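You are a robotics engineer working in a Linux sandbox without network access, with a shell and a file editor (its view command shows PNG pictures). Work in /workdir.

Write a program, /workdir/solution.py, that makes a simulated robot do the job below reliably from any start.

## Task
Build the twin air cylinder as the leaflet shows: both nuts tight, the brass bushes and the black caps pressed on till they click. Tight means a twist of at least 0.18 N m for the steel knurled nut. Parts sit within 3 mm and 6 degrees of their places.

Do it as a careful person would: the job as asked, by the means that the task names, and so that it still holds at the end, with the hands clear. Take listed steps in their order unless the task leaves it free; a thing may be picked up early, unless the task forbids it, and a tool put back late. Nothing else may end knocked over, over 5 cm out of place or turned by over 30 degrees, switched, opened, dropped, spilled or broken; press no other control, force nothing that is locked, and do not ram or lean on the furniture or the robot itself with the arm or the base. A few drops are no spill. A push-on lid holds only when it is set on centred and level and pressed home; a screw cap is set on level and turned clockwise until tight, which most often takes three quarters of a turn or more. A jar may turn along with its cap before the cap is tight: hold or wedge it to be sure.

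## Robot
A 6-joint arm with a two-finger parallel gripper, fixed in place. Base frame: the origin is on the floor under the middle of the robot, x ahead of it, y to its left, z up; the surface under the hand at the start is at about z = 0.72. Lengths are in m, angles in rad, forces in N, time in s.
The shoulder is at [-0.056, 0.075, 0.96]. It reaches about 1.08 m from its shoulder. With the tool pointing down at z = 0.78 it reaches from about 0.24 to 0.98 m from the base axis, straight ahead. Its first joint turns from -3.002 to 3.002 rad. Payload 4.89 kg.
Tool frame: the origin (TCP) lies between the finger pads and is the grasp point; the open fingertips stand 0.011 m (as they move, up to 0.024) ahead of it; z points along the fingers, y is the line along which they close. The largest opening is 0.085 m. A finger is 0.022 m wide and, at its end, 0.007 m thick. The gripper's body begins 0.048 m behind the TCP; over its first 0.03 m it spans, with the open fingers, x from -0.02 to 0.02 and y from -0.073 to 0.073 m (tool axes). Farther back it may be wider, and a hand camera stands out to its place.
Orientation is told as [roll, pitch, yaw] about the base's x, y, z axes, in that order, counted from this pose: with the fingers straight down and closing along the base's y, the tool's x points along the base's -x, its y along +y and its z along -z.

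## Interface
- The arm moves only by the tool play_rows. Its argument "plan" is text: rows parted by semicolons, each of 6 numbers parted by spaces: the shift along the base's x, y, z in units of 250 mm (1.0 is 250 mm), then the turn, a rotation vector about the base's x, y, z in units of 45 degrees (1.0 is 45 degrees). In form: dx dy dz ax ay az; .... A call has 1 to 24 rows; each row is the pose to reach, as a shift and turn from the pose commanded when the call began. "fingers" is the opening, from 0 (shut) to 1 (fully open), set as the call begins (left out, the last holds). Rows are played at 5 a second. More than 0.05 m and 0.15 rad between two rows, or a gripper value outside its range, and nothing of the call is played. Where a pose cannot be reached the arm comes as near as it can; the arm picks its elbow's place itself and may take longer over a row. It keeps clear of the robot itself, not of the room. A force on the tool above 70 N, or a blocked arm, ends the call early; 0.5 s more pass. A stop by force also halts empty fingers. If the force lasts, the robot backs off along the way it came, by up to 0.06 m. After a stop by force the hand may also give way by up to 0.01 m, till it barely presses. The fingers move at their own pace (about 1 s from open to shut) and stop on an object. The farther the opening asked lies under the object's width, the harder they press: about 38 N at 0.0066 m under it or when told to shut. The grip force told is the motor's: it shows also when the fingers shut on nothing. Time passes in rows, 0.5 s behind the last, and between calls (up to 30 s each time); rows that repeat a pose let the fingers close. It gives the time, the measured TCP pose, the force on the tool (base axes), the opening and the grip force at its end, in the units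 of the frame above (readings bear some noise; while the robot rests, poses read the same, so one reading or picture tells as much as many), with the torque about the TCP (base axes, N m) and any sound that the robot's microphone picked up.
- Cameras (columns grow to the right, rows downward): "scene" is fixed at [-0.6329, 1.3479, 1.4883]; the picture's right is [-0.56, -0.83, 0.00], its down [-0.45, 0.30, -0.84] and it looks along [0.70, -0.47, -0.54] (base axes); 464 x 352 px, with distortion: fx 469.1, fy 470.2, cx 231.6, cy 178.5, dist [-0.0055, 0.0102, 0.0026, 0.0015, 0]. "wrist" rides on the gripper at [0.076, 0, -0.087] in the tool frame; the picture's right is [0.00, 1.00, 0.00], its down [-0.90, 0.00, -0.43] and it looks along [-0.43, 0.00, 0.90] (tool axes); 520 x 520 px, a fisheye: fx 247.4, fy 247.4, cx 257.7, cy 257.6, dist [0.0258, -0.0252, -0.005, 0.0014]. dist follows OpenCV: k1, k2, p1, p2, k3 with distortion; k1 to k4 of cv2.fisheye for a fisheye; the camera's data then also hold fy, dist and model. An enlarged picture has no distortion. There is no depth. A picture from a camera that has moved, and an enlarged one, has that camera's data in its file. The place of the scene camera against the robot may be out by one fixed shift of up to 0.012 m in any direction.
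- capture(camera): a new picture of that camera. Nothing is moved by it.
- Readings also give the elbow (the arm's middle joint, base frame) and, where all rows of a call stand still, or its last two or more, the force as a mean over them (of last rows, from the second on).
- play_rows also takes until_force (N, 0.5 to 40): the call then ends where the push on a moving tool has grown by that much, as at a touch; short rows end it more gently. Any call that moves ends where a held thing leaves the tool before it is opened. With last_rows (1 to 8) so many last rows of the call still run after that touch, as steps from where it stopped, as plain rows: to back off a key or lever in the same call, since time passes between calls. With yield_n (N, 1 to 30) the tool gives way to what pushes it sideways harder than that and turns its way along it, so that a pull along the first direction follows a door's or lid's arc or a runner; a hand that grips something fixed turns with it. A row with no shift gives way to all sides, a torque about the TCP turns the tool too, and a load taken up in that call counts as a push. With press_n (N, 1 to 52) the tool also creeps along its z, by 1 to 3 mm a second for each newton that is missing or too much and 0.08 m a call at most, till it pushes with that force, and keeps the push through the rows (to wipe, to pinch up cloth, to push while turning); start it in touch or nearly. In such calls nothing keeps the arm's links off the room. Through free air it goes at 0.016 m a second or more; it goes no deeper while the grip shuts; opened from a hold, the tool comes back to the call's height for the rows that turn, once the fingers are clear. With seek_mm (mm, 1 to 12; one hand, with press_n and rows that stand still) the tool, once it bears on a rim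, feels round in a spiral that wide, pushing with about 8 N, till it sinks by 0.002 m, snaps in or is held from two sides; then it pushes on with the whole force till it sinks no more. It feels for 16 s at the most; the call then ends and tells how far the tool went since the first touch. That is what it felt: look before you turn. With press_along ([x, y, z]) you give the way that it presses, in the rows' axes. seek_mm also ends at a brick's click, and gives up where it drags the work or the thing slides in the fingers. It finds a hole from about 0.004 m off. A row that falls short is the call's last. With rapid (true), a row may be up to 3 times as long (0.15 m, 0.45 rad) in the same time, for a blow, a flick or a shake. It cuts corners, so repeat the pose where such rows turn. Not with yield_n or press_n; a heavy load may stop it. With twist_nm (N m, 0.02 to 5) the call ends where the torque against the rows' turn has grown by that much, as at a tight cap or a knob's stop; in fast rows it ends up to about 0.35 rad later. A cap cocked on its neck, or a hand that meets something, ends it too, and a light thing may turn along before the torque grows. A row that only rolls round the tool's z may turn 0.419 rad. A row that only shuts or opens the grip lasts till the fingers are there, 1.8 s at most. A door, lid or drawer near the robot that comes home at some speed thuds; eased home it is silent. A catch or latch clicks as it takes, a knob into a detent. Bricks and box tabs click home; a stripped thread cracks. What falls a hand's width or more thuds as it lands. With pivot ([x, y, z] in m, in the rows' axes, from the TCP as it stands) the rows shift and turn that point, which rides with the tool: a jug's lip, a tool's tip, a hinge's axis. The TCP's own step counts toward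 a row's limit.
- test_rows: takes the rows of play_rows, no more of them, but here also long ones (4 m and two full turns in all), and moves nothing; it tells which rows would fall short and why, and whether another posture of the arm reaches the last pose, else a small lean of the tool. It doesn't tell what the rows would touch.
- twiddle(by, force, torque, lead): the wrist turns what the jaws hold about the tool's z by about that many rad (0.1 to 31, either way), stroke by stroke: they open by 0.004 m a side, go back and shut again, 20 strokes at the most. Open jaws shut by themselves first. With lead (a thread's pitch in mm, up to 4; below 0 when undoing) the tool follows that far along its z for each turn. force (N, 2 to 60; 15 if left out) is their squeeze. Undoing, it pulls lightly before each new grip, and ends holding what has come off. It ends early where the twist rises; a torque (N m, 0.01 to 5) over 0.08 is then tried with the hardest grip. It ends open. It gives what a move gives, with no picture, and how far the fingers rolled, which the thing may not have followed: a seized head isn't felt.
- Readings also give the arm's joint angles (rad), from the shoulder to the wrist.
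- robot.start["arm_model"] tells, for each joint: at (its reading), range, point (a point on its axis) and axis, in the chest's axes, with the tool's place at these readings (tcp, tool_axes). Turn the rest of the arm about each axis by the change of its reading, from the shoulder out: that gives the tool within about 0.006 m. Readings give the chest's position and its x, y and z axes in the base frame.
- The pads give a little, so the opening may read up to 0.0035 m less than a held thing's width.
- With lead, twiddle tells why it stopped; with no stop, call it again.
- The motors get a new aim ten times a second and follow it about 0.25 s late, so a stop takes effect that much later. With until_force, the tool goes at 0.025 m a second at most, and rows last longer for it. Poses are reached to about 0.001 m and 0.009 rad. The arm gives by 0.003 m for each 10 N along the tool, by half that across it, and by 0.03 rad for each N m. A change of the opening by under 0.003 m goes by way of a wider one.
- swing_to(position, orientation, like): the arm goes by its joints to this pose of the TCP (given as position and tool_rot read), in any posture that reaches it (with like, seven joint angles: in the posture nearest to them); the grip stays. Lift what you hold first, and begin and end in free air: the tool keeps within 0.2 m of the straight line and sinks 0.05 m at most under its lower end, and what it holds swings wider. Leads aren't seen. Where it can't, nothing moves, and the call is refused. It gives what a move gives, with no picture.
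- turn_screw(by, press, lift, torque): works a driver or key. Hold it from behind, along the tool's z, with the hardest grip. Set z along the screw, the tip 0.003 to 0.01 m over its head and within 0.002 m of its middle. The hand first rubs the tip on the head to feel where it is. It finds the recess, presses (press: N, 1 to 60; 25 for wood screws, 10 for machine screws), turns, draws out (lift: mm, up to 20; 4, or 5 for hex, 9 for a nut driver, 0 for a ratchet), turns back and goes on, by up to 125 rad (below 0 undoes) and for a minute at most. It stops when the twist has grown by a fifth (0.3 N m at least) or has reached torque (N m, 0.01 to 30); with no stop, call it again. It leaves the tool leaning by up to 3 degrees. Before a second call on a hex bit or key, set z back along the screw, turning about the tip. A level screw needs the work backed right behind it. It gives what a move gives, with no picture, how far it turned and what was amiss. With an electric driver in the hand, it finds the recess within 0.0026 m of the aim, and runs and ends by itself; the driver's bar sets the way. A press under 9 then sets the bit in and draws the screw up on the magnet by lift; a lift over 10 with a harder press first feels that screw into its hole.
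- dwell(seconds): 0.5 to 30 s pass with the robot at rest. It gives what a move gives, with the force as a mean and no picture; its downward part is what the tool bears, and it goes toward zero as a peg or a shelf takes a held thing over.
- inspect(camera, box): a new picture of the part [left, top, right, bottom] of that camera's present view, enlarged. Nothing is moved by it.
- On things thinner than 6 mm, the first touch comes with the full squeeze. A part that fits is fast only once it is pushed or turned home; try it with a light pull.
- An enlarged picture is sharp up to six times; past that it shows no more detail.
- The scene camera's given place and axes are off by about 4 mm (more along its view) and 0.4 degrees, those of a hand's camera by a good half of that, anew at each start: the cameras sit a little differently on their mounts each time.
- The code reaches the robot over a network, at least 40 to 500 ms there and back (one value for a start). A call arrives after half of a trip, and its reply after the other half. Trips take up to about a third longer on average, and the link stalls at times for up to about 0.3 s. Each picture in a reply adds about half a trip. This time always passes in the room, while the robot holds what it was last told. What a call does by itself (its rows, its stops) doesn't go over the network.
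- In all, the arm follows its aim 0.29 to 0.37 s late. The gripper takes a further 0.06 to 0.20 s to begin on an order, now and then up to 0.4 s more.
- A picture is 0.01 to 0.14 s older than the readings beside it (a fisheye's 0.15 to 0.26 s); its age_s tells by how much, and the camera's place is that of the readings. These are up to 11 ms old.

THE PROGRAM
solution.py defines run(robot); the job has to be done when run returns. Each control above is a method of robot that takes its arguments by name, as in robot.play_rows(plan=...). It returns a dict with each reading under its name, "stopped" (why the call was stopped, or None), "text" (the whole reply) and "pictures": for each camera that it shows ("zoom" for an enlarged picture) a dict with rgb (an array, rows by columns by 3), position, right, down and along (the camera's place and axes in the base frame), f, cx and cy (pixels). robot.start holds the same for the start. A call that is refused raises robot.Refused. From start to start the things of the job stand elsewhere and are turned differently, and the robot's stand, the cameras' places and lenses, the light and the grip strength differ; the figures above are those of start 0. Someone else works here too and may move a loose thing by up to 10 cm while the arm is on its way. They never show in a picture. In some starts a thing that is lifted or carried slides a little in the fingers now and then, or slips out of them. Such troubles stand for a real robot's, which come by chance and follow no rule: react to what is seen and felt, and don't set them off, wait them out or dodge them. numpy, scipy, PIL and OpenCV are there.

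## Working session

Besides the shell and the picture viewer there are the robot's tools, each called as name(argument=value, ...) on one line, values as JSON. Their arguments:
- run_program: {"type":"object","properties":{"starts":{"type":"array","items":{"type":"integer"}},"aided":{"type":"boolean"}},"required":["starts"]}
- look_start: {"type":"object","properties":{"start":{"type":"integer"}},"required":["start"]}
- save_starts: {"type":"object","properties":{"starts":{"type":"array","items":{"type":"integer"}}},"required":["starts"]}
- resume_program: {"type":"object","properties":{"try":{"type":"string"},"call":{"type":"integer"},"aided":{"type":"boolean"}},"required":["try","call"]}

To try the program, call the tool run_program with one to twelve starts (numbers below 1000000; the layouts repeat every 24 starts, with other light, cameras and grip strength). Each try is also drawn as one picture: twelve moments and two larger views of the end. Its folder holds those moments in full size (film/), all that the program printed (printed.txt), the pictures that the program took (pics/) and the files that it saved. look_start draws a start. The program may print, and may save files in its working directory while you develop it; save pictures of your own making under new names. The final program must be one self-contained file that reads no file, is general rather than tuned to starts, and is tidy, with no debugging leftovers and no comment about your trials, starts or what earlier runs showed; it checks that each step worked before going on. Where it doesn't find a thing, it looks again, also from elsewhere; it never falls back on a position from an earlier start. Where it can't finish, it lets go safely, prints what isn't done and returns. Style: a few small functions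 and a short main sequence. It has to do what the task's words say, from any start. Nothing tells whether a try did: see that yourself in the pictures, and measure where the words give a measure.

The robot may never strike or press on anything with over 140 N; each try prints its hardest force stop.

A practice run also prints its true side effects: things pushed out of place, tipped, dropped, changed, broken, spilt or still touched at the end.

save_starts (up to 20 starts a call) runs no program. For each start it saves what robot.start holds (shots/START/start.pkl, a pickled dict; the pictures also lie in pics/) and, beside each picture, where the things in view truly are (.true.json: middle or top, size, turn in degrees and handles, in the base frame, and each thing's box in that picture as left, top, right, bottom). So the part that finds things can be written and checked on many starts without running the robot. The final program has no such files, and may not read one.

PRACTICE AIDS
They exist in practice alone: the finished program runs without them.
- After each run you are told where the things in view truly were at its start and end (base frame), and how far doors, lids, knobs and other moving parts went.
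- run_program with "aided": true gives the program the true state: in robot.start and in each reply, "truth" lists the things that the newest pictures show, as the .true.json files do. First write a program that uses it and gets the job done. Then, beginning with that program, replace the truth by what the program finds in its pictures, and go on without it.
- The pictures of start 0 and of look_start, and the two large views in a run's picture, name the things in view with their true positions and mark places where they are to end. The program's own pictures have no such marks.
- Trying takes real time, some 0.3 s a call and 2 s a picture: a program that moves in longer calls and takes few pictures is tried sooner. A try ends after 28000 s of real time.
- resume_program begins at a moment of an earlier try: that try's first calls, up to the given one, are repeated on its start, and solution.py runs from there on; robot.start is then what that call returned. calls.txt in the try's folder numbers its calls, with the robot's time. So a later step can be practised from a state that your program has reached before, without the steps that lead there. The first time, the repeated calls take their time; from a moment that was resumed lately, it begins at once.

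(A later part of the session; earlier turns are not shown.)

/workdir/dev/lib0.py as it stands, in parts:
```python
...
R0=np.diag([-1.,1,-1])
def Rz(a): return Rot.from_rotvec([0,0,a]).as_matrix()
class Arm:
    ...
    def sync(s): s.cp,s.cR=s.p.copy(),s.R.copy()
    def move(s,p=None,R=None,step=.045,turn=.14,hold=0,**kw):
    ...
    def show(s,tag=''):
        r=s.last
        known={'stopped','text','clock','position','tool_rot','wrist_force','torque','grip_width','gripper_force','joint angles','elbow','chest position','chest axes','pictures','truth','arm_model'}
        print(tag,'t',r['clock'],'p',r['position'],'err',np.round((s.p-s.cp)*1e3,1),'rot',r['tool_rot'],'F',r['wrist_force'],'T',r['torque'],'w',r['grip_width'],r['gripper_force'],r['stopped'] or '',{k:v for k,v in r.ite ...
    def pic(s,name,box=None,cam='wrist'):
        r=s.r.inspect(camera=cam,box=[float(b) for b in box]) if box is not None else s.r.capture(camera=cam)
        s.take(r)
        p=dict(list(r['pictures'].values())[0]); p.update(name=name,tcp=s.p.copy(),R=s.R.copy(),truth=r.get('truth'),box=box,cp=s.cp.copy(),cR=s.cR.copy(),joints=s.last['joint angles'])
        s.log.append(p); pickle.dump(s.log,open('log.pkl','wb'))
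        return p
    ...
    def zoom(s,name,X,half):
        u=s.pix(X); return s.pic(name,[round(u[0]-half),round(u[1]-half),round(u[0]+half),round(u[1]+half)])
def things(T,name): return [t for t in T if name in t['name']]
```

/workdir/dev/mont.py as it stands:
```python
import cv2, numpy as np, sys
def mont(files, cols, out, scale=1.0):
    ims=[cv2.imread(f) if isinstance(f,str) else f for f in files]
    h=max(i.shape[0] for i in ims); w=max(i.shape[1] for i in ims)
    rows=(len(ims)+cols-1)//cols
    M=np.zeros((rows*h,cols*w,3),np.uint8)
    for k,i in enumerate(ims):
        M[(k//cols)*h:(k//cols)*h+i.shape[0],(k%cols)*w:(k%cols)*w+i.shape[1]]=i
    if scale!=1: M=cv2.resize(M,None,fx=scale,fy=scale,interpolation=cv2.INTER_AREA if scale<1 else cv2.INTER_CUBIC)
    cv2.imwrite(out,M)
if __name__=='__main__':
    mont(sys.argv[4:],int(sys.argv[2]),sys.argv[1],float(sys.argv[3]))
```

View /workdir/dev/m.png

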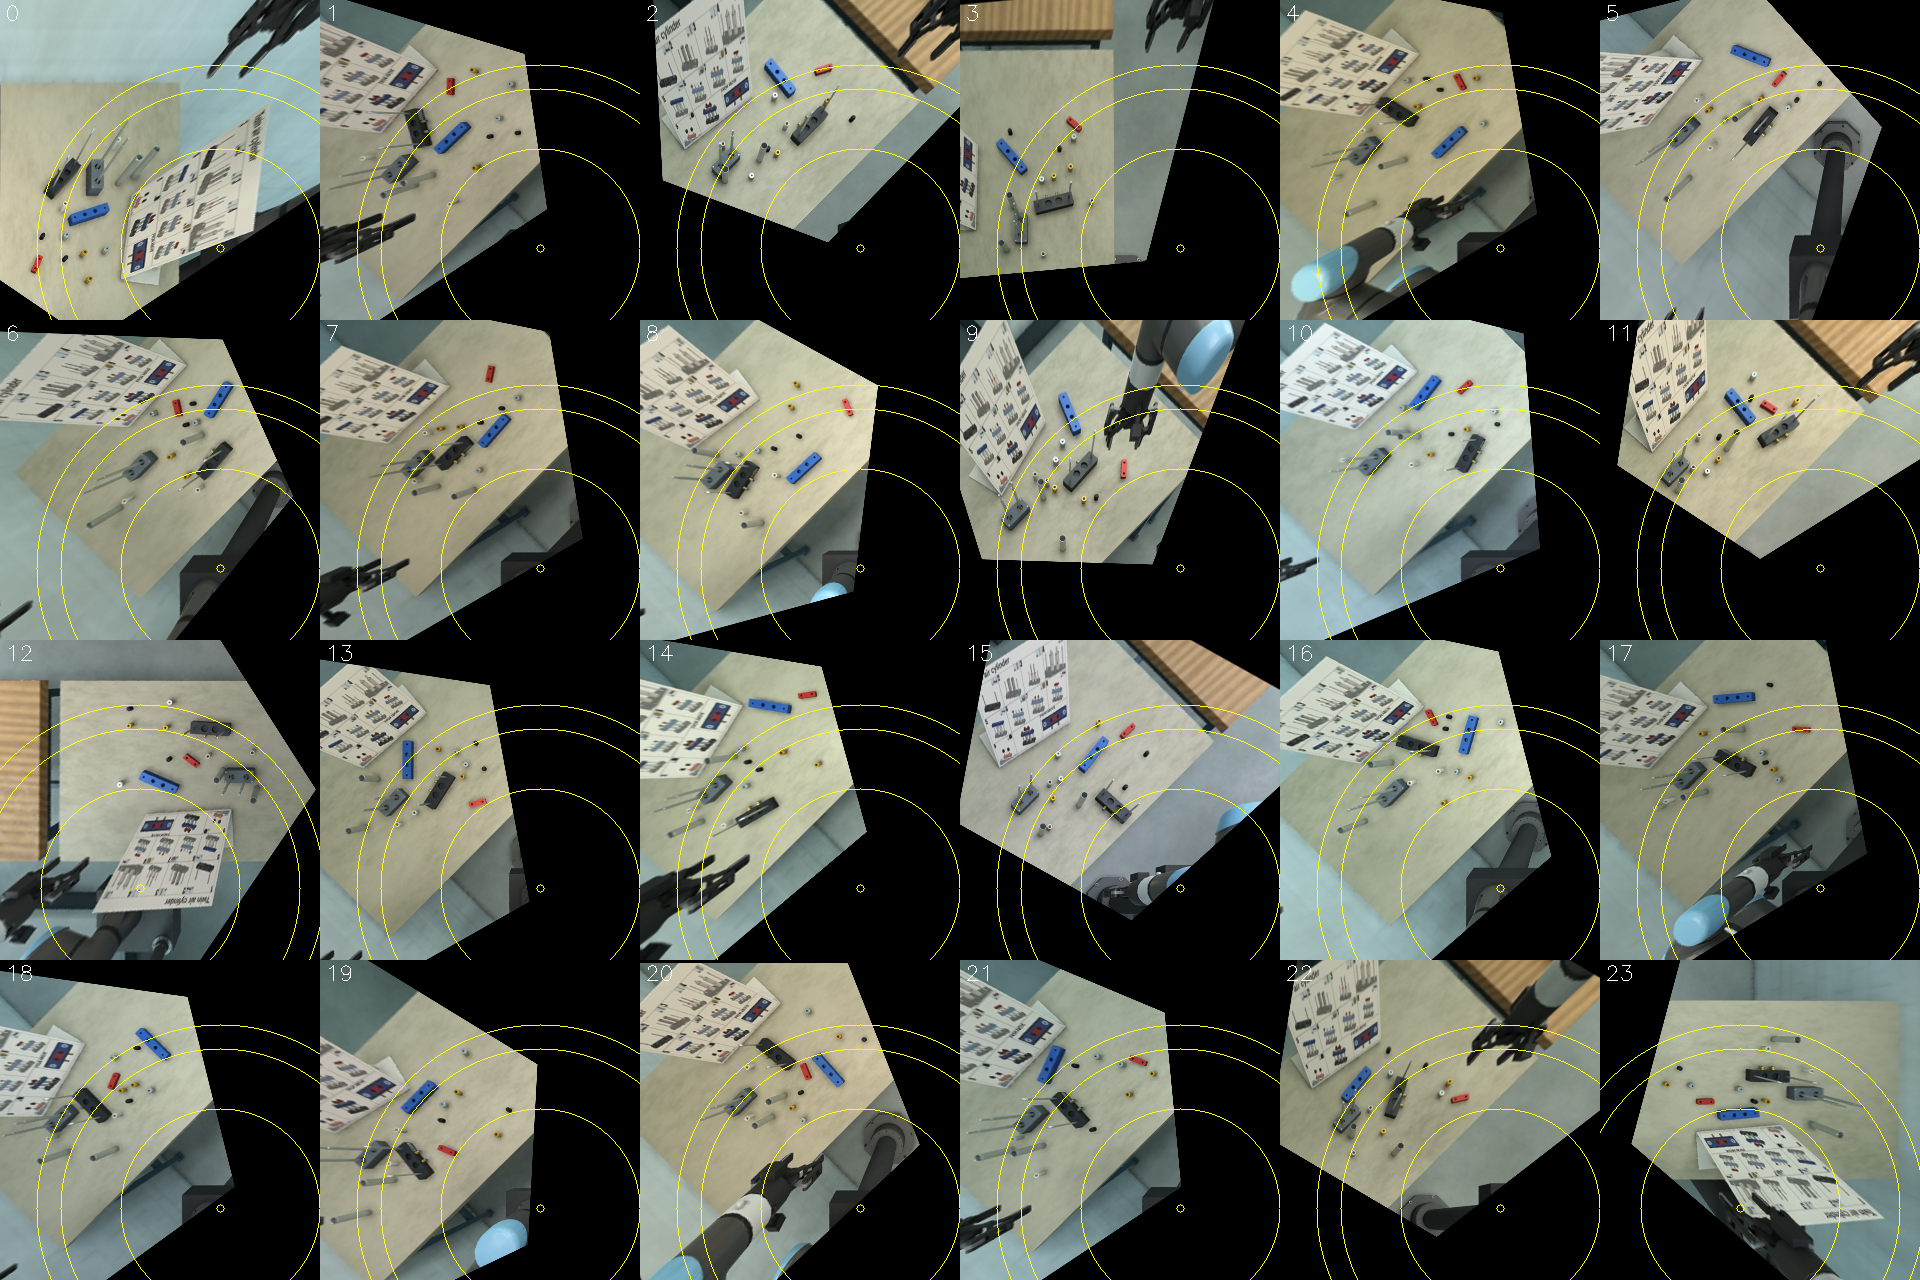

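```bash
cd /workdir; python3 -c "
import json
for t in json.load(open('shots/6/pics/000_scene.true.json'))['things']: print(t['name'],t['centre'][:2],t['yaw'],end='; ')"
cat dev/lib0.py - > solution.py <<'E'
def szoom(a,name,X,half):
    p=a.r.start['pictures']['scene']; c=np.array([p['right'],p['down'],p['along']])@(np.array(X)-p['position'])
    u=np.array([p['cx'],p['cy']])+p['f']*c[:2]/c[2]
    return a.pic(name,[round(u[0]-half*1.3),round(u[1]-half),round(u[0]+half*1.3),round(u[1]+half)],'scene')
def run(robot):
    a=Arm(robot); T=robot.start['truth']
    b=things(T,'base')[0]; c=np.array(b['centre']); y=np.radians(b['yaw'])
    for k,yy in enumerate([-2.2,-.7,.85,2.4]):
        a.move([c[0],c[1],.88],Rz(yy)@R0,hold=2); a.show('base')
        a.zoom('base',[c[0],c[1],.775],115); a.zoom('base',[c[0],c[1],.745],60)
    S=np.array([.42,.22])
    t=things(T,'piston'); c=(np.array(t[0]['centre'])+t[1]['centre'])/2
    a.move([a.cp[0],a.cp[1],.95])
    for yy in [2.4,.8,-.8,-2.2]:
        a.move([c[0],c[1],.91],Rz(yy)@R0,hold=2)
        a.zoom('rack',[c[0],c[1],.83],100); a.zoom('rod',[*t[0]['centre'][:2],.865],44)
    # gripper outline
    for yy,fs in [(-.94,[1,.65,.42,.25,0]),(.63,[.42])]:
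        a.move([*S,.93]); a.move([*S,.78],Rz(yy)@R0)
        for f in fs:
            a.move(hold=5,fingers=f); a.show('f%.2f'%f); szoom(a,'grip%.2f'%f,[*S,.84],45); a.zoom('fing%.2f'%f,a.p,110)
        szoom(a,'arm',[*S,.9],90)
    for f in [1,.65,.42,.25,0]:
        a.move([*S,.755],hold=5,fingers=f); a.move([*S,.72],step=.002,until_force=3); a.show('touch%.2f'%f); a.move(hold=2); a.show(' rest')
    a.move([*S,.78],fingers=1)
    for n,i,h,gz,dz,half in [('barrel',0,.77,.81,.84,80),('sleeve',0,.735,.752,.78,44),('bush',0,.732,.755,.775,44),('cap',0,.73,.748,.77,44),('nut',0,.73,.75,.77,44),('yoke',0,.732,.745,.76,80),('head',0,.74,.745,.80,130)]:
        t=sorted(things(T,n),key=lambda t:np.hypot(*(t['centre'][:2]-S)))[i]; c=np.array(t['centre'])
        yy=np.radians((t['yaw']+90+90)%180-90) if n in('head','yoke') else {'cap':1.4,'nut':1.4,'sleeve':-.9,'bush':-.9}.get(n,0.5)
        a.move([a.cp[0],a.cp[1],.9]); a.move([c[0],c[1],.9],Rz(yy)@R0,fingers=(t['size'][1]+.02)/.085); a.move([c[0],c[1],gz],hold=1); a.show(n)
        a.move(fingers=0); a.show(' grip'); a.move([c[0],c[1],.9 if n!='barrel' else .98]);  a.move([*S,.9 if n!='barrel' else .98],Rz(-.94)@R0,hold=2); a.show(' held')
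        a.zoom('held_'+n,a.p+[0,0,h-gz],min(half*1.3,200))
        if n not in('barrel',):
            R=Rz(-.94)@Rot.from_rotvec([0,-1.45,0]).as_matrix()@R0
            a.move([*S,.95],R,hold=2); szoom(a,'under_'+n,a.p+a.R[:,2]*.03,30 if n!='head' else 40); a.move([*S,.9],Rz(-.94)@R0)
        a.move([*S,gz+.01]); a.move([*S,gz-.005],step=.002,until_force=3); a.show(' set'); a.move(fingers=(t['size'][1]+.02)/.085); a.sync()
        a.move([*S,dz],fingers=1)
        for y2 in [-2.2,-.7,.85,2.4]:
            a.move([*S,dz],Rz(y2)@R0,hold=2); a.zoom(n,[*S,h],half)
        a.move(R=R0); a.move(R=Rz(-.94)@R0,fingers=(t['size'][1]+.02)/.085); a.move([*S,gz]); a.move(fingers=0)
        z=.9 if n!='barrel' else .98
        a.move([*S,z]); a.move([c[0],c[1],z],Rz(yy)@R0); a.move([c[0],c[1],gz+.001]); a.move(fingers=(t['size'][1]+.02)/.085); a.show(' back')
    a.move([a.cp[0],a.cp[1],.9])
E
```

```text
cylinder base [0.628, 0.036] 139.0; blue cylinder head [0.92, 0.009] -33.0; red yoke [0.879, 0.218] 12.0; cylinder barrel [0.385, 0.509] 103.0; piston rod [0.576, 0.414] -45.0; white stop sleeve [0.439, 0.449] -130.0; cylinder barrel [0.743, 0.101] -117.0; piston rod [0.626, 0.364] -45.0; white stop sleeve [0.491, 0.096] 88.0; steel knurled nut [0.81, 0.12] 129.0; brass guide bush [0.646, 0.24] 149.0; black buffer cap [0.798, 0.173] -155.0; steel knurled nut [0.854, 0.333] 117.0; brass guide bush [0.55, 0.161] 20.0; black buffer cap [0.902, 0.139] 94.0; 
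```

run_program(starts=[6], aided=true)

```text
start 6: the program ran to its end; ended at 488 s after 273 calls; force stops 1, the hardest at 70 N; side effects: none; picture: runs/005_start6/film.png
truly, at the start (base frame, m): cylinder base middle [0.628, 0.036, 0.785], turned 139.0 degrees; blue cylinder head middle [0.92, 0.009, 0.73], turned -33.0 degrees; red yoke middle [0.879, 0.218, 0.726], turned 12.0 degrees; cylinder barrel middle [0.385, 0.509, 0.765], turned 103.0 degrees; piston rod middle [0.576, 0.414, 0.803], turned -45.0 degrees; white stop sleeve middle [0.439, 0.449, 0.735], turned -130.0 degrees; cylinder barrel middle [0.743, 0.101, 0.765], turned -117.0 degrees; piston rod middle [0.626, 0.364, 0.803], turned -45.0 degrees; white stop sleeve middle [0.491, 0.096, 0.735], turned 88.0 degrees; steel knurled nut middle [0.81, 0.12, 0.73], turned 129.0 degrees; brass guide bush middle [0.646, 0.24, 0.732], turned 149.0 degrees; black buffer cap middle [0.798, 0.173, 0.729], turned -155.0 degrees; steel knurled nut middle [0.854, 0.333, 0.73], turned 117.0 degrees; brass guide bush middle [0.55, 0.161, 0.732], turned 20.0 degrees; black buffer cap middle [0.902, 0.139, 0.729], turned 94.0 degrees
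truly, at the end (base frame, m): cylinder base middle [0.628, 0.036, 0.785], turned 139.0 degrees; blue cylinder head middle [0.922, 0.008, 0.73], turned -33.0 degrees; red yoke middle [0.875, 0.217, 0.726], turned 12.0 degrees; piston rod middle [0.576, 0.414, 0.803], turned -45.0 degrees; white stop sleeve middle [0.439, 0.449, 0.735], turned -130.0 degrees; cylinder barrel middle [0.706, 0.132, 0.735], turned -129.0 degrees; piston rod middle [0.626, 0.364, 0.803], turned -45.0 degrees; white stop sleeve middle [0.489, 0.099, 0.735], turned 85.0 degrees; steel knurled nut middle [0.811, 0.115, 0.73], turned 125.0 degrees; brass guide bush middle [0.646, 0.24, 0.732], turned 149.0 degrees; black buffer cap middle [0.797, 0.171, 0.729], turned -154.0 degrees; brass guide bush middle [0.549, 0.16, 0.732], turned 23.0 degrees; black buffer cap middle [0.902, 0.139, 0.729], turned 94.0 degrees; leaflet middle [1.006, 0.386, 0.853], turned -43.0 degrees
rot [0.0, 0.0, -1.361] F [-1.1, -0.1, 4.6] T [0.01, 0.02, -0.01] w 0.0 26.0 stopped in row 1: the held thing left the tool; the commanded pose is now the measured one {'mean force': [-1.42, -1.15, 16.06], "joints allow a turn about the tool's z of": [1.571, -4.363], 'stopped in row 1': 'the held thing left the tool; the commanded pose is now the measured one'}
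 held t 378.8 p [0.4221, 0.2214, 0.9002] err [2.1 1.4 0.2] rot [0.003, 0.0, -0.937] F [-0.6, 0.9, 0.8] T [0.0, -0.02, 0.01] w 0.0 26.6  {'mean force': [-0.58, -0.27, -0.04], "joints allow a turn about the tool's z of": [1.745, -4.189]}
 set t 389.8 p [0.4197, 0.2201, 0.7437] err [0. 0. 0.] rot [0.004, -0.002, -0.939] F [0.7, -1.0, 1.0] T [0.01, 0.03, 0.01] w 0.0 26.5 stopped in row 8: the force on the tool changed by as much as was asked; the commanded pose now lies on the row's line, as far along as the tool got {"joints allow a turn about the tool's z of": [1.745, -4.189], 'stopped in row 8': "the force on the tool changed by as much as was asked; the commanded pose now lies on the row's line, as far along as the tool got"}
 back t 425.4 p [0.8792, 0.2193, 0.7553] err [0.2 1.3 9.3] rot [0.006, 0.002, -1.356] F [-0.1, -0.4, 0.7] T [-0.01, 0.0, 0.02] w 0.0467 0.1  {'mean force': [0.17, 0.02, 0.47], "joints allow a turn about the tool's z of": [1.571, -4.363]}
head t 432.9 p [0.9227, 0.0089, 0.7577] err [ 2.7 -0.1 12.7] rot [0.002, 0.0, 0.998] F [-1.8, 1.0, 17.5] T [0.15, 0.42, 0.06] w 0.064 6.0  {"joints allow a turn about the tool's z of": [4.189, -1.92]}
 grip t 435.5 p [0.9238, 0.0083, 0.764] err [ 3.8 -0.7 19. ] rot [-0.011, -0.002, 0.998] F [-1.6, 0.2, 28.6] T [-0.01, 0.19, -0.01] w 0.0 26.2  {'mean force': [-3.72, 1.1, 25.95], "joints allow a turn about the tool's z of": [4.189, -1.92]}
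 held t 440.6 p [0.4204, 0.2171, 0.9047] err [ 0.4 -2.9  4.7] rot [-0.012, -0.005, -0.942] F [-0.2, -0.4, 1.2] T [-0.06, -0.02, -0.03] w 0.0 29.4  {'mean force': [-0.8, 0.62, -0.12], "joints allow a turn about the tool's z of": [1.745, -4.189]}
 set t 451.3 p [0.4212, 0.22, 0.744] err [1.2 0.  4. ] rot [-0.009, -0.002, -0.941] F [0.9, 0.0, 1.7] T [0.0, 0.02, 0.01] w 0.0 29.2  {"joints allow a turn about the tool's z of": [1.745, -4.189]}
 back t 486.8 p [0.917, 0.0094, 0.7642] err [-0.2  0.   0. ] rot [0.014, 0.002, 0.998] F [-0.1, 0.0, -0.6] T [0.0, 0.01, 0.02] w 0.062 0.1  {'mean force': [-0.24, 0.46, 0.57], "joints allow a turn about the tool's z of": [4.189, -1.92], 'stops so far': '1, the hardest at 70 N'}
```

```bash
cd /workdir/runs/005_start6; sed -e "s/, \"joints allow.*//; s/{\"joints allow.*//; s/'mean force'/mf/; s/; the commanded pose.*got//; s/the force on the tool changed by as much as was asked/touch/" printed.txt | cut -c1-210 | sed -n '5,10p;11,50p'
```

```text
f1.00 t 39.2 p [0.4195, 0.2187, 0.7801] err [-0.5 -1.3  0.1] rot [0.0, 0.0, -0.937] F [1.2, 0.5, 1.1] T [-0.01, 0.0, 0.01] w 0.0852 0.0  {mf: [0.04, 0.13, 0.25]
f0.65 t 42.3 p [0.4195, 0.2188, 0.7801] err [-0.5 -1.2  0.1] rot [0.0, 0.0, -0.937] F [-1.0, 0.7, -0.1] T [0.02, 0.01, -0.06] w 0.0552 0.0  {mf: [-0.14, -0.11, -0.04]
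f0.42 t 45.0 p [0.4195, 0.2188, 0.7801] err [-0.5 -1.2  0.1] rot [0.0, 0.0, -0.937] F [-0.2, -0.2, 0.0] T [0.02, -0.01, 0.01] w 0.0362 0.0  {mf: [-0.11, -0.03, 0.06]
f0.25 t 47.9 p [0.4195, 0.2187, 0.7801] err [-0.5 -1.3  0.1] rot [0.0, 0.0, -0.937] F [0.3, 0.4, 0.3] T [0.02, -0.01, 0.01] w 0.0212 0.0  {mf: [0.06, -0.05, -0.13]
f0.00 t 50.7 p [0.4195, 0.2188, 0.7801] err [-0.5 -1.2  0.1] rot [0.0, 0.0, -0.937] F [0.0, 0.4, -0.2] T [0.02, -0.01, -0.01] w 0.0 26.4  {mf: [0.07, -0.18, 0.01]
f0.42 t 58.8 p [0.4209, 0.2195, 0.78] err [ 0.9 -0.5  0. ] rot [0.0, 0.003, 0.628] F [0.7, 0.2, -0.2] T [-0.01, -0.03, 0.04] w 0.036 0.0  {mf: [0.01, 0.03, 0.1]
touch1.00 t 65.0 p [0.4204, 0.2202, 0.7309] err [0. 0. 0.] rot [0.0, 0.0, 0.629] F [-0.5, -0.7, 0.4] T [-0.02, 0.02, 0.0] w 0.0853 0.1 stopped in row 15: touch 
 rest t 66.4 p [0.4205, 0.2202, 0.7309] err [0.1 0.  0. ] rot [0.0, -0.002, 0.629] F [0.4, 0.0, 0.8] T [-0.02, -0.02, -0.02] w 0.0853 0.1  {mf: [0.08, 0.3, 0.25]
touch0.65 t 71.0 p [0.4195, 0.22, 0.7398] err [0. 0. 0.] rot [0.0, 0.0, 0.629] F [0.3, 0.7, -0.1] T [0.01, 0.04, -0.03] w 0.0551 0.1 stopped in row 10: touch 
 rest t 72.4 p [0.4195, 0.22, 0.7398] err [0. 0. 0.] rot [0.0, 0.0, 0.629] F [0.9, -0.6, 0.4] T [0.01, 0.0, 0.04] w 0.0551 0.1  {mf: [-0.16, -0.06, 0.19]
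touch0.42 t 76.6 p [0.4202, 0.2202, 0.743] err [0. 0. 0.] rot [0.0, 0.0, 0.629] F [-0.7, -0.7, -0.3] T [0.02, -0.01, -0.01] w 0.0352 0.0 stopped in row 8: touch 
 rest t 78.0 p [0.4202, 0.2202, 0.743] err [0. 0. 0.] rot [0.0, -0.002, 0.629] F [0.3, 0.9, 0.2] T [0.01, 0.01, 0.01] w 0.0352 0.1  {mf: [-0.09, -0.13, 0.11]
touch0.25 t 82.2 p [0.4207, 0.2194, 0.7441] err [0. 0. 0.] rot [0.0, 0.0, 0.629] F [-0.6, -0.7, -0.2] T [0.01, 0.05, 0.01] w 0.0212 0.1 stopped in row 8: touch 
 rest t 83.5 p [0.4202, 0.2203, 0.7439] err [-0.5  0.9 -0.2] rot [0.0, -0.002, 0.629] F [0.1, -0.3, 0.4] T [-0.01, 0.01, 0.0] w 0.0212 0.0  {mf: [-0.33, 0.01, -0.08]
touch0.00 t 87.8 p [0.419, 0.2202, 0.744] err [0. 0. 0.] rot [0.0, 0.0, 0.629] F [0.9, 0.2, 0.0] T [0.01, -0.01, 0.02] w 0.0002 26.3 stopped in row 8: touch 
 rest t 89.2 p [0.4189, 0.2201, 0.744] err [-0.1 -0.1  0. ] rot [0.0, -0.002, 0.629] F [-0.5, 0.4, 0.0] T [-0.02, -0.02, 0.04] w 0.0002 25.7  {mf: [0.27, 0.03, 0.22]
barrel t 95.8 p [0.3866, 0.509, 0.8115] err [1.6 0.  1.5] rot [0.0, 0.002, 0.499] F [0.1, 0.0, 0.6] T [0.0, 0.01, 0.01] w 0.0504 0.1  
 grip t 97.3 p [0.3865, 0.5091, 0.8116] err [1.5 0.1 1.6] rot [0.0, 0.0, 0.499] F [0.4, 0.2, -0.8] T [-0.01, -0.01, -0.03] w 0.0295 35.4  {mf: [-0.18, 0.27, 0.21]
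 held t 102.3 p [0.4191, 0.2208, 0.9809] err [-0.9  0.8  0.9] rot [0.0, 0.004, -0.942] F [0.2, 0.1, -0.4] T [0.0, -0.01, -0.03] w 0.0295 35.9  {mf: [0.09, -0.41, -1.28]
 set t 106.0 p [0.4193, 0.2198, 0.8116] err [0. 0. 0.] rot [-0.001, 0.003, -0.941] F [-0.3, -0.1, -1.0] T [-0.02, 0.0, 0.0] w 0.0295 35.7 stopped in row 6: touch 
 back t 139.6 p [0.3865, 0.5095, 0.8141] err [1.5 0.5 3.1] rot [0.002, -0.007, 0.503] F [0.6, -1.2, 0.2] T [0.02, 0.02, 0.0] w 0.0501 0.1  {mf: [0.04, -0.3, -0.5]
sleeve t 145.3 p [0.4961, 0.0964, 0.7529] err [5.1 0.4 0.9] rot [0.0, -0.002, -0.899] F [0.2, 0.3, -0.4] T [-0.02, -0.02, 0.02] w 0.0419 0.0  
 grip t 146.9 p [0.4961, 0.0964, 0.7529] err [5.1 0.4 0.9] rot [0.0, -0.002, -0.899] F [0.4, 0.9, 0.2] T [-0.02, 0.03, 0.0] w 0.0213 35.6  {mf: [0.11, -0.03, 0.08]
 held t 150.4 p [0.4214, 0.2207, 0.8997] err [ 1.4  0.7 -0.3] rot [-0.002, 0.002, -0.939] F [0.4, 0.6, -0.5] T [0.01, 0.06, -0.01] w 0.0213 35.6  {mf: [-0.43, 1.02, 0.02]
 set t 160.8 p [0.4212, 0.22, 0.753] err [0. 0. 0.] rot [-0.002, -0.002, -0.937] F [0.2, 0.1, 0.6] T [0.0, 0.01, -0.03] w 0.0213 35.8 stopped in row 7: touch 
 back t 193.5 p [0.4905, 0.0967, 0.7528] err [-0.5  0.7 -0.2] rot [0.0, -0.005, -0.906] F [-0.7, -1.2, 0.2] T [0.0, 0.01, -0.01] w 0.0423 0.1  {mf: [0.17, -0.02, 0.03]
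bush t 198.0 p [0.5482, 0.1618, 0.7556] err [-1.8  0.8  0.6] rot [0.004, 0.0, -0.904] F [-0.3, -0.5, -0.4] T [0.01, 0.01, -0.02] w 0.0453 0.0  
 grip t 199.6 p [0.5482, 0.1617, 0.7558] err [-1.8  0.7  0.8] rot [0.003, 0.0, -0.906] F [0.0, -0.5, 0.9] T [0.03, 0.01, 0.0] w 0.0245 35.6  {mf: [0.01, 0.32, 0.23]
 held t 203.1 p [0.4186, 0.2234, 0.9001] err [-1.4  3.4  0.1] rot [0.005, -0.002, -0.943] F [-1.1, 0.5, -0.8] T [0.02, -0.01, 0.0] w 0.0245 35.5  {mf: [-0.84, 0.17, -0.4]
 set t 213.6 p [0.4206, 0.2205, 0.7557] err [0. 0. 0.] rot [0.005, -0.002, -0.939] F [0.7, 0.7, -0.7] T [0.01, 0.04, -0.04] w 0.0245 35.8 stopped in row 8: touch 
 back t 246.4 p [0.5468, 0.1623, 0.7566] err [-3.2  1.3  0.6] rot [-0.002, 0.0, -0.902] F [0.2, -0.4, 0.3] T [0.02, 0.01, 0.06] w 0.0455 0.1  {mf: [-0.02, 0.07, -0.25]
cap t 253.9 p [0.7968, 0.1729, 0.748] err [-1.2 -0.1  0. ] rot [0.002, 0.002, 1.396] F [-0.2, -0.1, -0.2] T [0.03, 0.02, -0.02] w 0.0423 0.1  
 grip t 255.4 p [0.7968, 0.1728, 0.7482] err [-1.2 -0.2  0.2] rot [0.0, 0.002, 1.397] F [0.9, -0.1, -0.4] T [-0.04, 0.01, 0.02] w 0.022 36.2  {mf: [0.09, -0.05, 0.19]
 held t 261.6 p [0.4183, 0.2197, 0.899] err [-1.7 -0.3 -1. ] rot [-0.005, 0.005, -0.944] F [0.3, 0.1, -0.6] T [-0.01, 0.03, 0.0] w 0.022 35.6  {mf: [-0.28, -0.11, -0.08]
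 set t 272.0 p [0.419, 0.2201, 0.7481] err [0. 0. 0.] rot [-0.002, 0.0, -0.94] F [0.2, 0.2, 0.5] T [-0.01, 0.0, 0.02] w 0.022 36.1 stopped in row 8: touch 
 back t 307.2 p [0.7968, 0.1703, 0.7479] err [-1.2 -2.7 -1.1] rot [0.0, -0.002, 1.398] F [0.1, 0.2, 0.7] T [-0.01, 0.0, -0.02] w 0.0418 0.1  {mf: [0.29, -0.03, 0.03]
nut t 311.6 p [0.8128, 0.1205, 0.7517] err [2.8 0.5 1.7] rot [0.0, -0.002, 1.398] F [0.3, 0.4, -0.4] T [0.01, 0.0, 0.0] w 0.0476 0.2  
 grip t 313.2 p [0.8128, 0.1205, 0.7518] err [2.8 0.5 1.8] rot [0.0, -0.002, 1.398] F [-0.9, -0.1, 0.3] T [0.01, 0.02, 0.01] w 0.0272 36.1  {mf: [-0.03, -0.01, 0.1]
 held t 319.3 p [0.4207, 0.2186, 0.9009] err [ 0.7 -1.4  0.9] rot [-0.004, 0.003, -0.939] F [0.0, 0.4, -0.3] T [0.0, -0.02, 0.01] w 0.0272 36.0  {mf: [-0.57, 0.06, -0.56]
 set t 329.7 p [0.4199, 0.2203, 0.7521] err [0. 0. 0.] rot [0.003, 0.004, -0.939] F [-0.3, -0.1, 1.6] T [-0.02, -0.01, -0.02] w 0.0272 35.9 stopped in row 6: touch 
 back t 364.9 p [0.8117, 0.1169, 0.753] err [ 1.7 -3.1  2. ] rot [-0.004, -0.007, 1.396] F [-0.5, 0.0, 0.1] T [-0.01, 0.03, -0.03] w 0.0486 0.1  {mf: [0.05, 0.06, 0.02]
yoke t 373.0 p [0.8804, 0.2179, 0.7533] err [ 1.4 -0.1  8.3] rot [-0.003, -0.004, -1.361] F [-0.6, -1.2, 13.7] T [0.06, 0.16, 0.04] w 0.0472 2.5  
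 grip t 374.4 p [0.8799, 0.2187, 0.7557] err [0. 0. 0.] rot [0.0, 0.0, -1.361] F [-1.1, -0.1, 4.6] T [0.01, 0.02, -0.01] w 0.0 26.0 stopped in row 1: the held thing left the tool; the commanded pose is now the 
 held t 378.8 p [0.4221, 0.2214, 0.9002] err [2.1 1.4 0.2] rot [0.003, 0.0, -0.937] F [-0.6, 0.9, 0.8] T [0.0, -0.02, 0.01] w 0.0 26.6  {mf: [-0.58, -0.27, -0.04]
 set t 389.8 p [0.4197, 0.2201, 0.7437] err [0. 0. 0.] rot [0.004, -0.002, -0.939] F [0.7, -1.0, 1.0] T [0.01, 0.03, 0.01] w 0.0 26.5 stopped in row 8: touch 
 back t 425.4 p [0.8792, 0.2193, 0.7553] err [0.2 1.3 9.3] rot [0.006, 0.002, -1.356] F [-0.1, -0.4, 0.7] T [-0.01, 0.0, 0.02] w 0.0467 0.1  {mf: [0.17, 0.02, 0.47]
```

View /workdir/runs/005_start6/film.png

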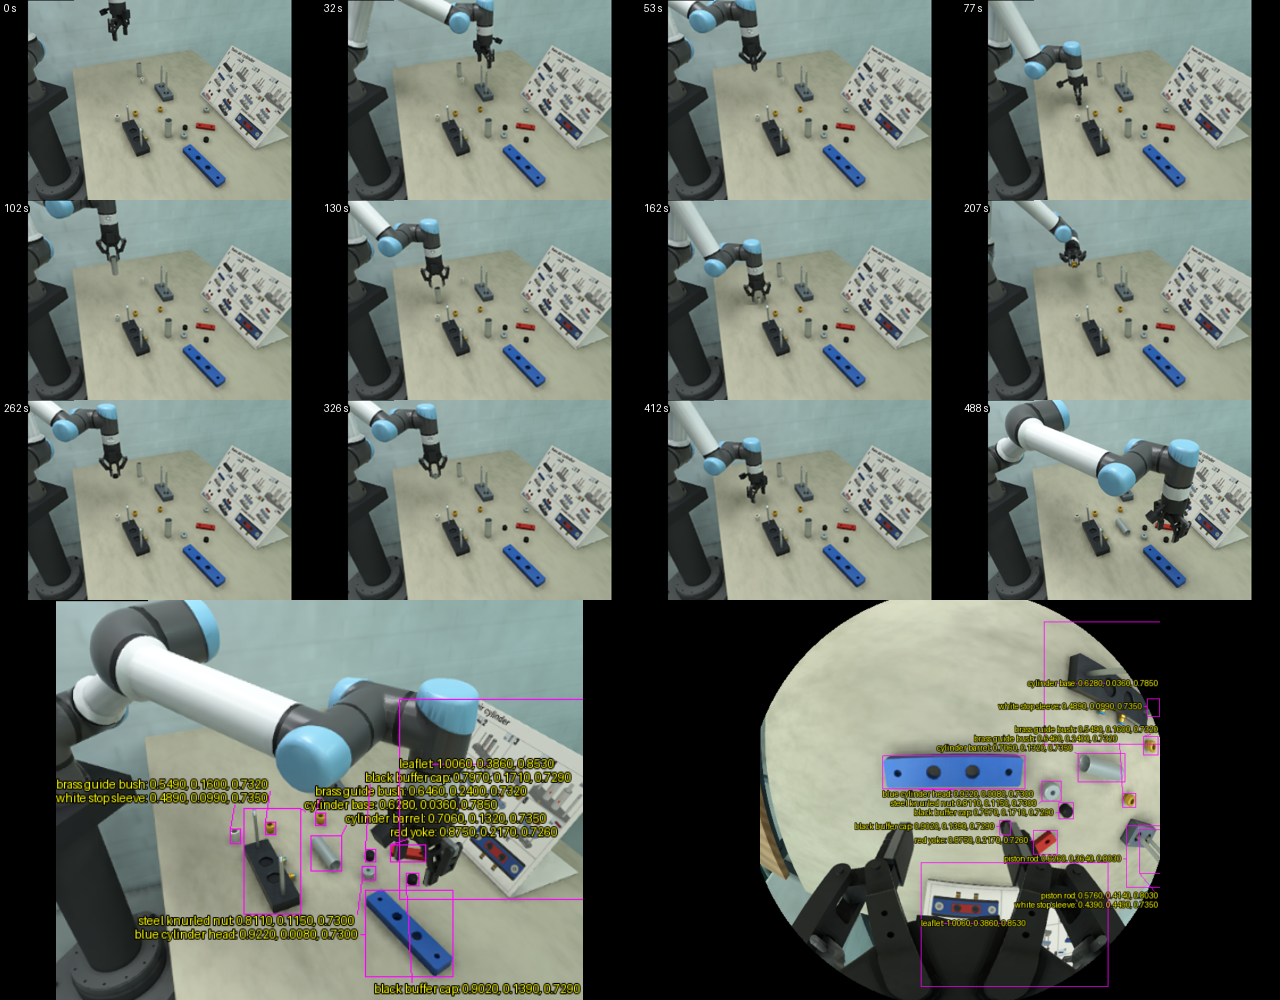

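```bash
cd /workdir/dev; cat > logm.py <<'E'
import pickle,sys,re,cv2,numpy as np
from mont import mont
L=pickle.load(open(f'../runs/{sys.argv[1]}/log.pkl','rb'))
ims=[]
for i,p in enumerate(L):
    if re.match(sys.argv[2],p['name']):
        im=p['rgb'][...,::-1].copy(); cv2.putText(im,f"{i} {p['name']}",(5,20),0,.6,(0,0,255),2); ims.append(im)
mont(ims,int(sys.argv[3]),'m.png',float(sys.argv[4]))
E
python3 logm.py 005_start6 'grip(1|0.4|0.0)|arm|under_[sbcn]|held_[sbcn]|fing0.00' 4 0.9
```

```text
(no output)
```

View /workdir/dev/m.png

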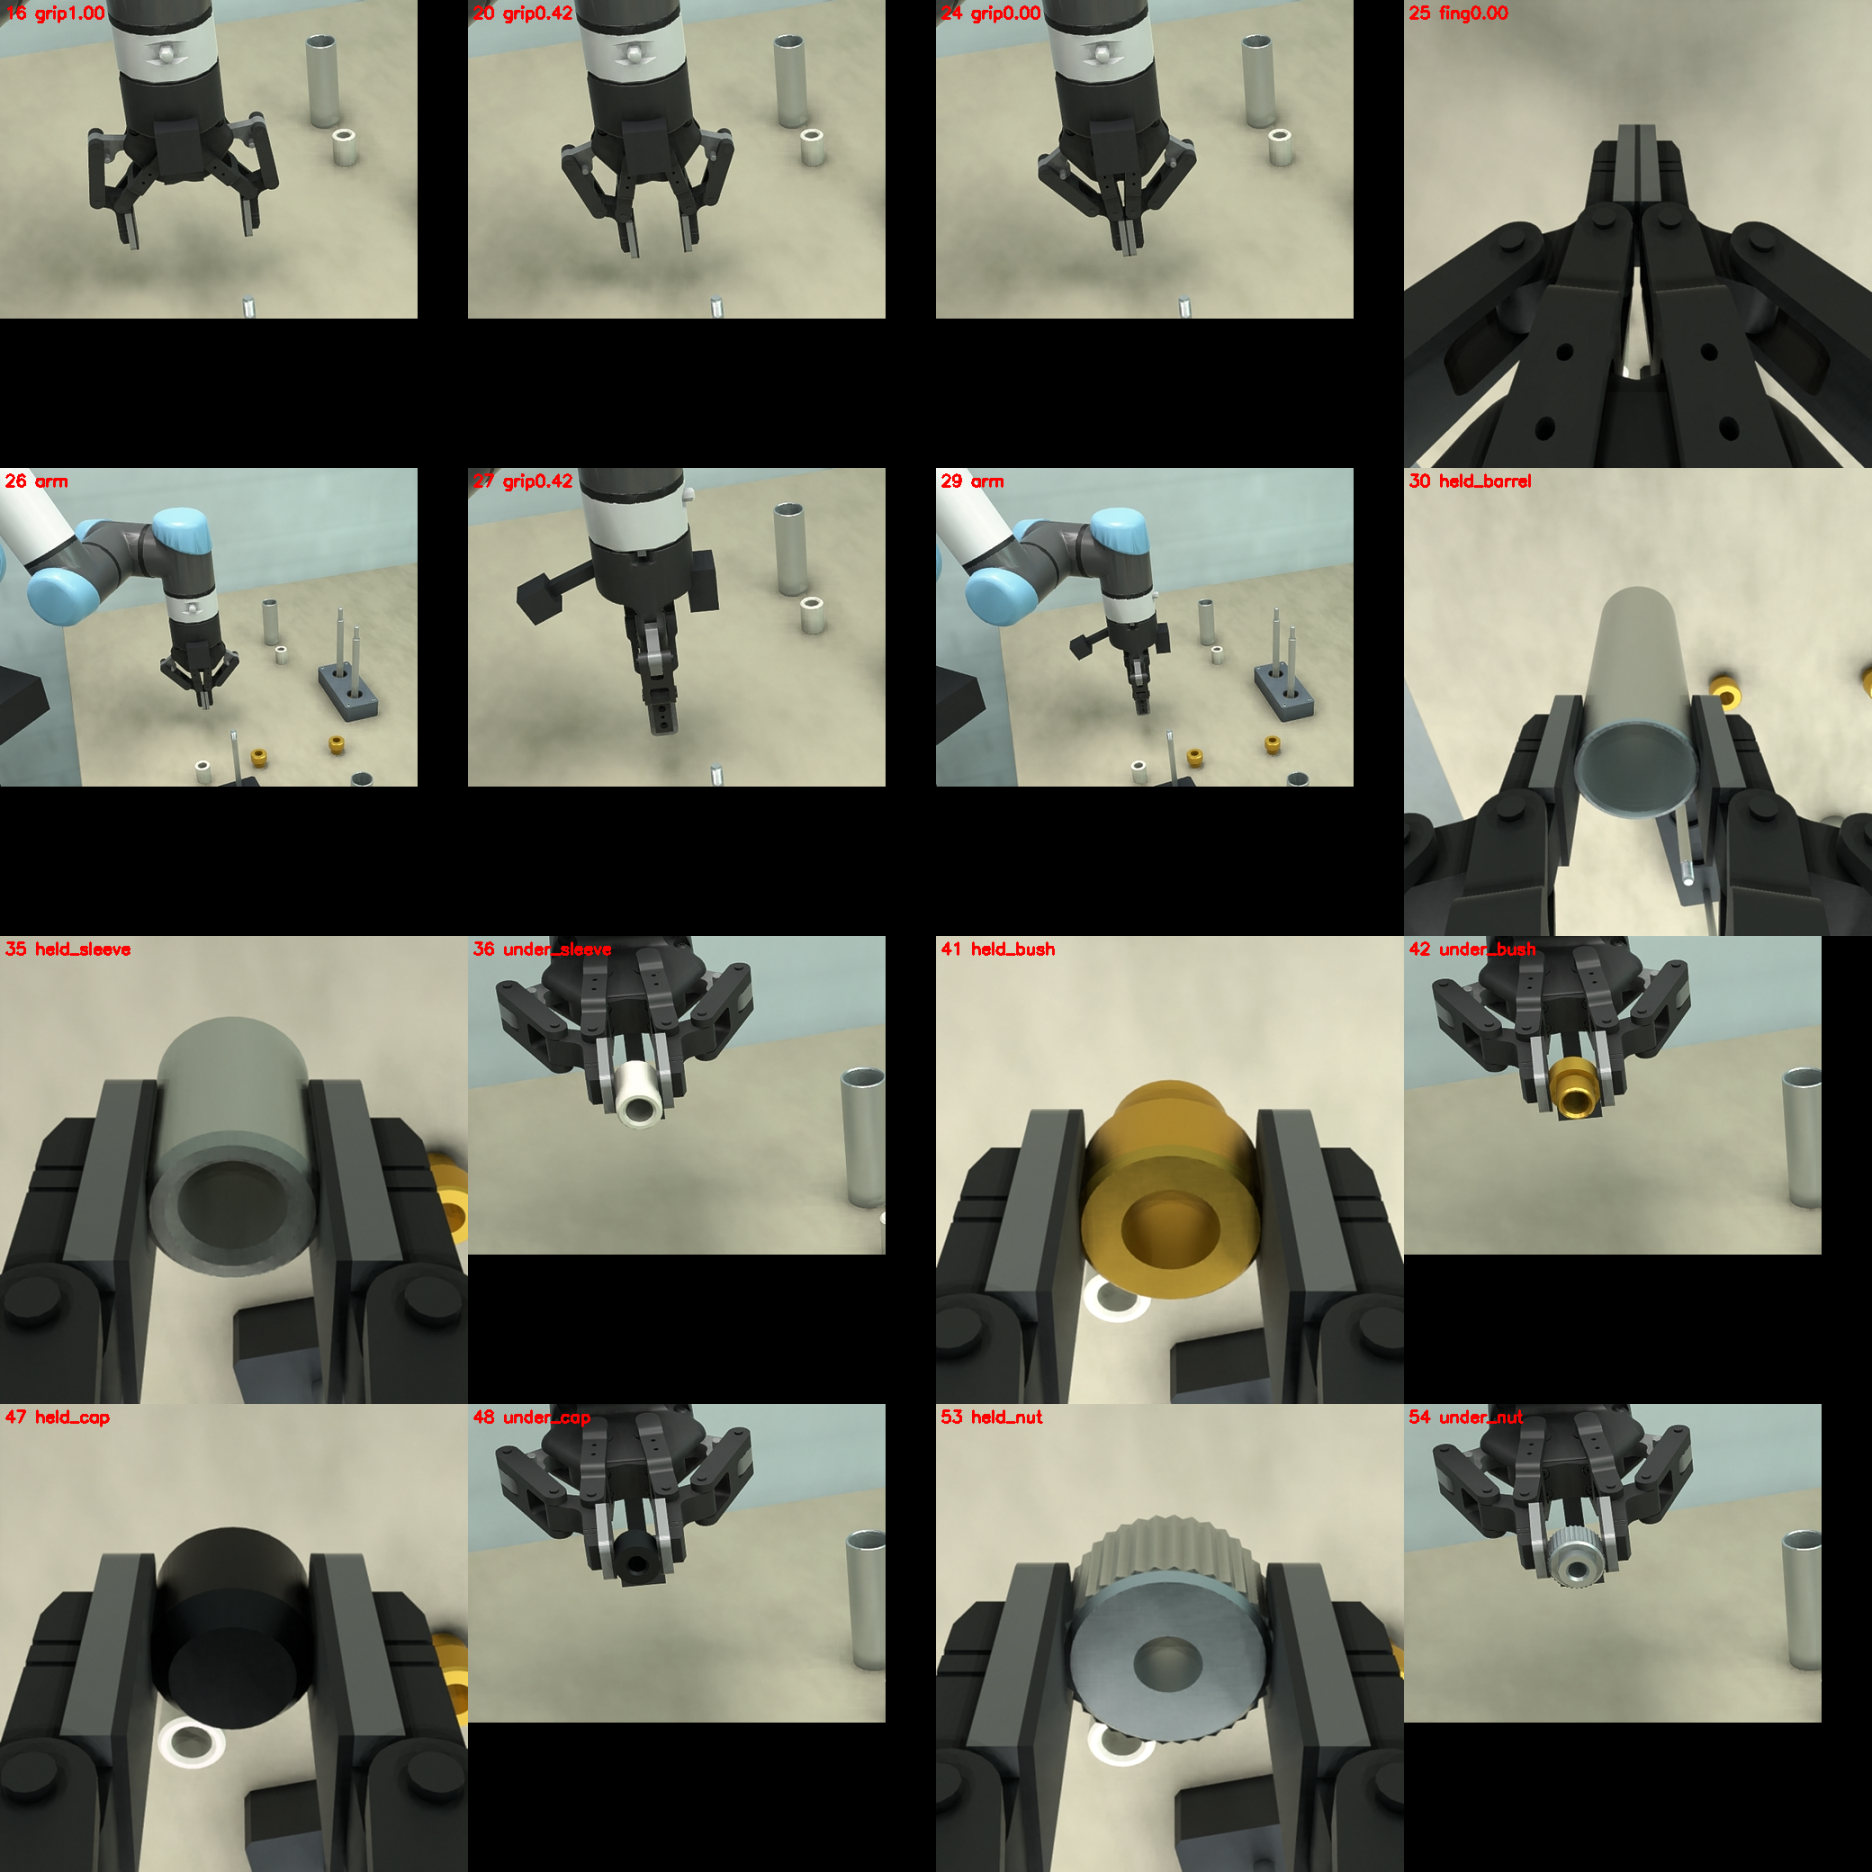

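```bash
cd /workdir/dev; cat > fit0.py <<'E'
import numpy as np, cv2, pickle
from scipy.spatial.transform import Rotation as Rot
from scipy.optimize import least_squares
from mont import mont
np.set_printoptions(precision=2,suppress=True,linewidth=200)
rv=lambda w:Rot.from_rotvec(w).as_matrix()
MOUNT=np.array([[0,1,0],[-.9026,0,-.4305],[-.4305,0,.9026]]); MOUNT=Rot.from_matrix(MOUNT).as_matrix()
class View:
    def __init__(s,p):
        s.p=p; s.rgb=p['rgb']; s.img=cv2.GaussianBlur(np.sqrt(p['rgb'].astype('f4')+10)*16,(0,0),.8)
        s.A=Rot.from_matrix(np.array([p['right'],p['down'],p['along']])).as_matrix(); s.R=s.A.T@MOUNT
        s.f=p['f']; s.c=np.array([p['cx'],p['cy']])
    def cam(s,h):
        return s.p['position']*1e3+s.R@h[:3], rv(h[3:6]*1e-3)@s.A
    def proj(s,X,h):
        e,A=s.cam(h); c=(X-e)@A.T
        return s.c+s.f*(1+h[6]*1e-3)*c[:,:2]/c[:,2:]
def inside(S,X):
    m=np.zeros(X.shape[:-1],bool); x,y,z=np.moveaxis(X,-1,0)
    if 'plate' in S:
        a,b,h,c=S['plate']; m=(abs(x)<a)&(abs(y)<b)&(z>0)&(z<h)&(abs(x)+abs(y)<a+b-c)
    for k in('posts','holes'):
        for x0,pr in S.get(k,[]):
            r,zz=np.array(pr).T; w=np.hypot(x-x0,y)<np.interp(z,zz,r,0,0)
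            m=m|w if k=='posts' else m&~w
    return m
def edges(S,eye):
    P=[];T=[]; a=np.linspace(0,2*np.pi,40,endpoint=False); u=np.linspace(.04,.96,24)[:,None]
    def line(p,q): p,q=np.array(p,float),np.array(q,float); P.append(p+u*(q-p)); T.append(0*u+(q-p)/np.linalg.norm(q-p))
    for k in('posts','holes'):
        for x0,pr in S.get(k,[]):
            for r,z in pr:
                P.append(np.c_[x0+r*np.cos(a),r*np.sin(a),z+0*a]); T.append(np.c_[-np.sin(a),np.cos(a),0*a])
            if k=='posts':
                for (r,z),(r2,z2) in zip(pr,pr[1:]):
                    if r==r2:
                        for sg in(1,-1):
                            b=np.arctan2(eye[1],eye[0]-x0)+sg*np.arccos(min(1,r/np.hypot(eye[0]-x0,eye[1])))
                            line([x0+r*np.cos(b),r*np.sin(b),z],[x0+r*np.cos(b),r*np.sin(b),z2])
    if 'plate' in S:
        A,B,h,c=S['plate']
        for z in(0,h):
            for sg in(1,-1): line([c-A,sg*B,z],[A-c,sg*B,z]); line([sg*A,c-B,z],[sg*A,B-c,z])
    return np.vstack(P),np.vstack(T)
def visible(S,P,eye):
    d=eye-P; d/=np.linalg.norm(d,axis=1)[:,None]
    return ~inside(S,P[:,None]+d[:,None]*np.r_[.3,.6,1:160:1.5][None,:,None]).any(1)
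def search(v,uv,n,rng):
    t=np.arange(-rng-1,rng+1.01,.5); q=(uv[:,None]+n[:,None]*t[None,:,None]); tt=np.c_[-n[:,1],n[:,0]][:,None]
    pr=sum(cv2.remap(v.img,(q+k*tt).astype('f4'),None,cv2.INTER_CUBIC,borderMode=cv2.BORDER_REPLICATE) for k in(-1.5,0,1.5))/3
    g=np.linalg.norm(pr[:,2:]-pr[:,:-2],axis=2); t=t[1:-1]
    pk=(g[:,1:-1]>=g[:,2:])&(g[:,1:-1]>g[:,:-2])&(g[:,1:-1]>2.5)
    sc=pk*np.sqrt(g[:,1:-1])*np.exp(-2*(t[1:-1]/rng)**2); i=sc.argmax(1)+1; k=np.arange(len(uv))
    a,b,c=g[k,i-1],g[k,i],g[k,i+1]
    ok=(sc.max(1)>0)&(uv>3).all(1)&(uv<np.array(v.img.shape[1::-1])-3).all(1)
    return t[i]+.25*(a-c)/np.minimum(a-2*b+c,-1e-6),ok*np.minimum(b/12,1)
def bundle(views,model,x0,free,rngs=(2.5,1.5,.8,.5,.4),out=None):
    """model(x)->(shape,R,t,h)"""
    x=np.array(x0,float); free=np.array(free)
    def pts(x,v):
        S,R,t,h=model(x); eye=R.T@(v.cam(h)[0]-t); P,T=edges(S,eye)
        return S,eye,P,v.proj(P@R.T+t,h),v.proj((P+.1*T)@R.T+t,h)
    for rng in rngs:
        D=[]
        for v in views:
            S,eye,P,uv,uv2=pts(x,v); vis=visible(S,P,eye); n=(uv2-uv)[:,::-1]*[1,-1]; n/=np.linalg.norm(n,axis=1)[:,None]
            d,w=search(v,uv,n,max(2,round(rng*v.f/np.linalg.norm(eye-P.mean(0))))); D.append((uv+n*d[:,None],n,w*vis,vis))
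        def res(y):
            z=x.copy(); z[free]=y
            return np.concatenate([(((pts(z,v)[3]-q)*n).sum(1)*w)[w>0] for v,(q,n,w,_) in zip(views,D)]+[(y-x[free])*.3])
        r=least_squares(res,x[free],loss='cauchy',f_scale=.5 if rng<1 else 2,diff_step=1e-6,max_nfev=15); x[free]=r.x
    ims=[]
    for v,(q,n,w,vis) in zip(views,D):
        im=cv2.resize(v.rgb[...,::-1],None,fx=2,fy=2,interpolation=cv2.INTER_CUBIC)
        for u,ww in zip(pts(x,v)[3][vis],w[vis]): cv2.circle(im,tuple(np.int32(np.clip((u*2+.5)*8,-1e5,1e5))),10,(0,0,255) if ww>0 else (255,0,0),-1,cv2.LINE_AA,3)
        ims.append(im)
    return x,np.median(abs(r.fun)),ims
E
cat > g1.py <<'E'
from fit0 import *
L=pickle.load(open('../runs/005_start6/log.pkl','rb'))
V=lambda n:[View(p) for p in L if p['name']==n]
def base(x):
    b,h,sp,r0,r1,d,tr,r2,top=x[10:]
    S=dict(plate=(95,b,h,3),posts=[(s*tr,[(4,h),(4,top-4+r2),(r2,top)]) for s in(1,-1)],holes=[(s*sp,[(r0,d),(r0,h-r1+r0),(r1,h)]) for s in(1,-1)])
    return S,rv([0,0,x[9]*np.pi/180]),np.r_[x[7:9],720],x[:7]
y=np.radians(139); c=np.array([628,36])+10*np.array([-np.sin(y),np.cos(y)])
x=np.r_[np.zeros(7),c,139,28,24,25,15.4,17,18,75,3,130]
x,e,ims=bundle(V('base'),base,x,[0,1,2,3,4,5,7,8,9,10,11],(6,4,3,2)); print(x,e)
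x,e,ims=bundle(V('base'),base,x,[i for i in range(19) if i!=6]); print(x,e)
x,e,ims=bundle(V('base'),base,x,range(19),(.5,.5)); print(x,e)
mont(ims[:2],2,'m.png',.9)
E
time python3 g1.py
```

```text
[ -0.89   0.03   2.61   1.81  -0.59  -0.66   0.   622.19  27.35 139.22  28.69  24.57  25.    15.4   17.    18.    75.     3.   130.  ] 0.7534344582692809
[  0.79   0.55   1.     5.3    2.39  -5.93   0.   622.07  27.27 138.9   29.01  24.28  26.02  15.32  16.82  16.43  76.24   2.94 130.08] 0.2322407157907347
[  0.9    0.7   -0.23   3.53   3.21  -7.72   5.48 622.06  27.29 138.79  29.    24.29  26.01  15.32  16.81  16.43  76.29   2.96 130.45] 0.23834315829496192
real	0m6.889s
user	0m11.842s
sys	0m0.183s
```

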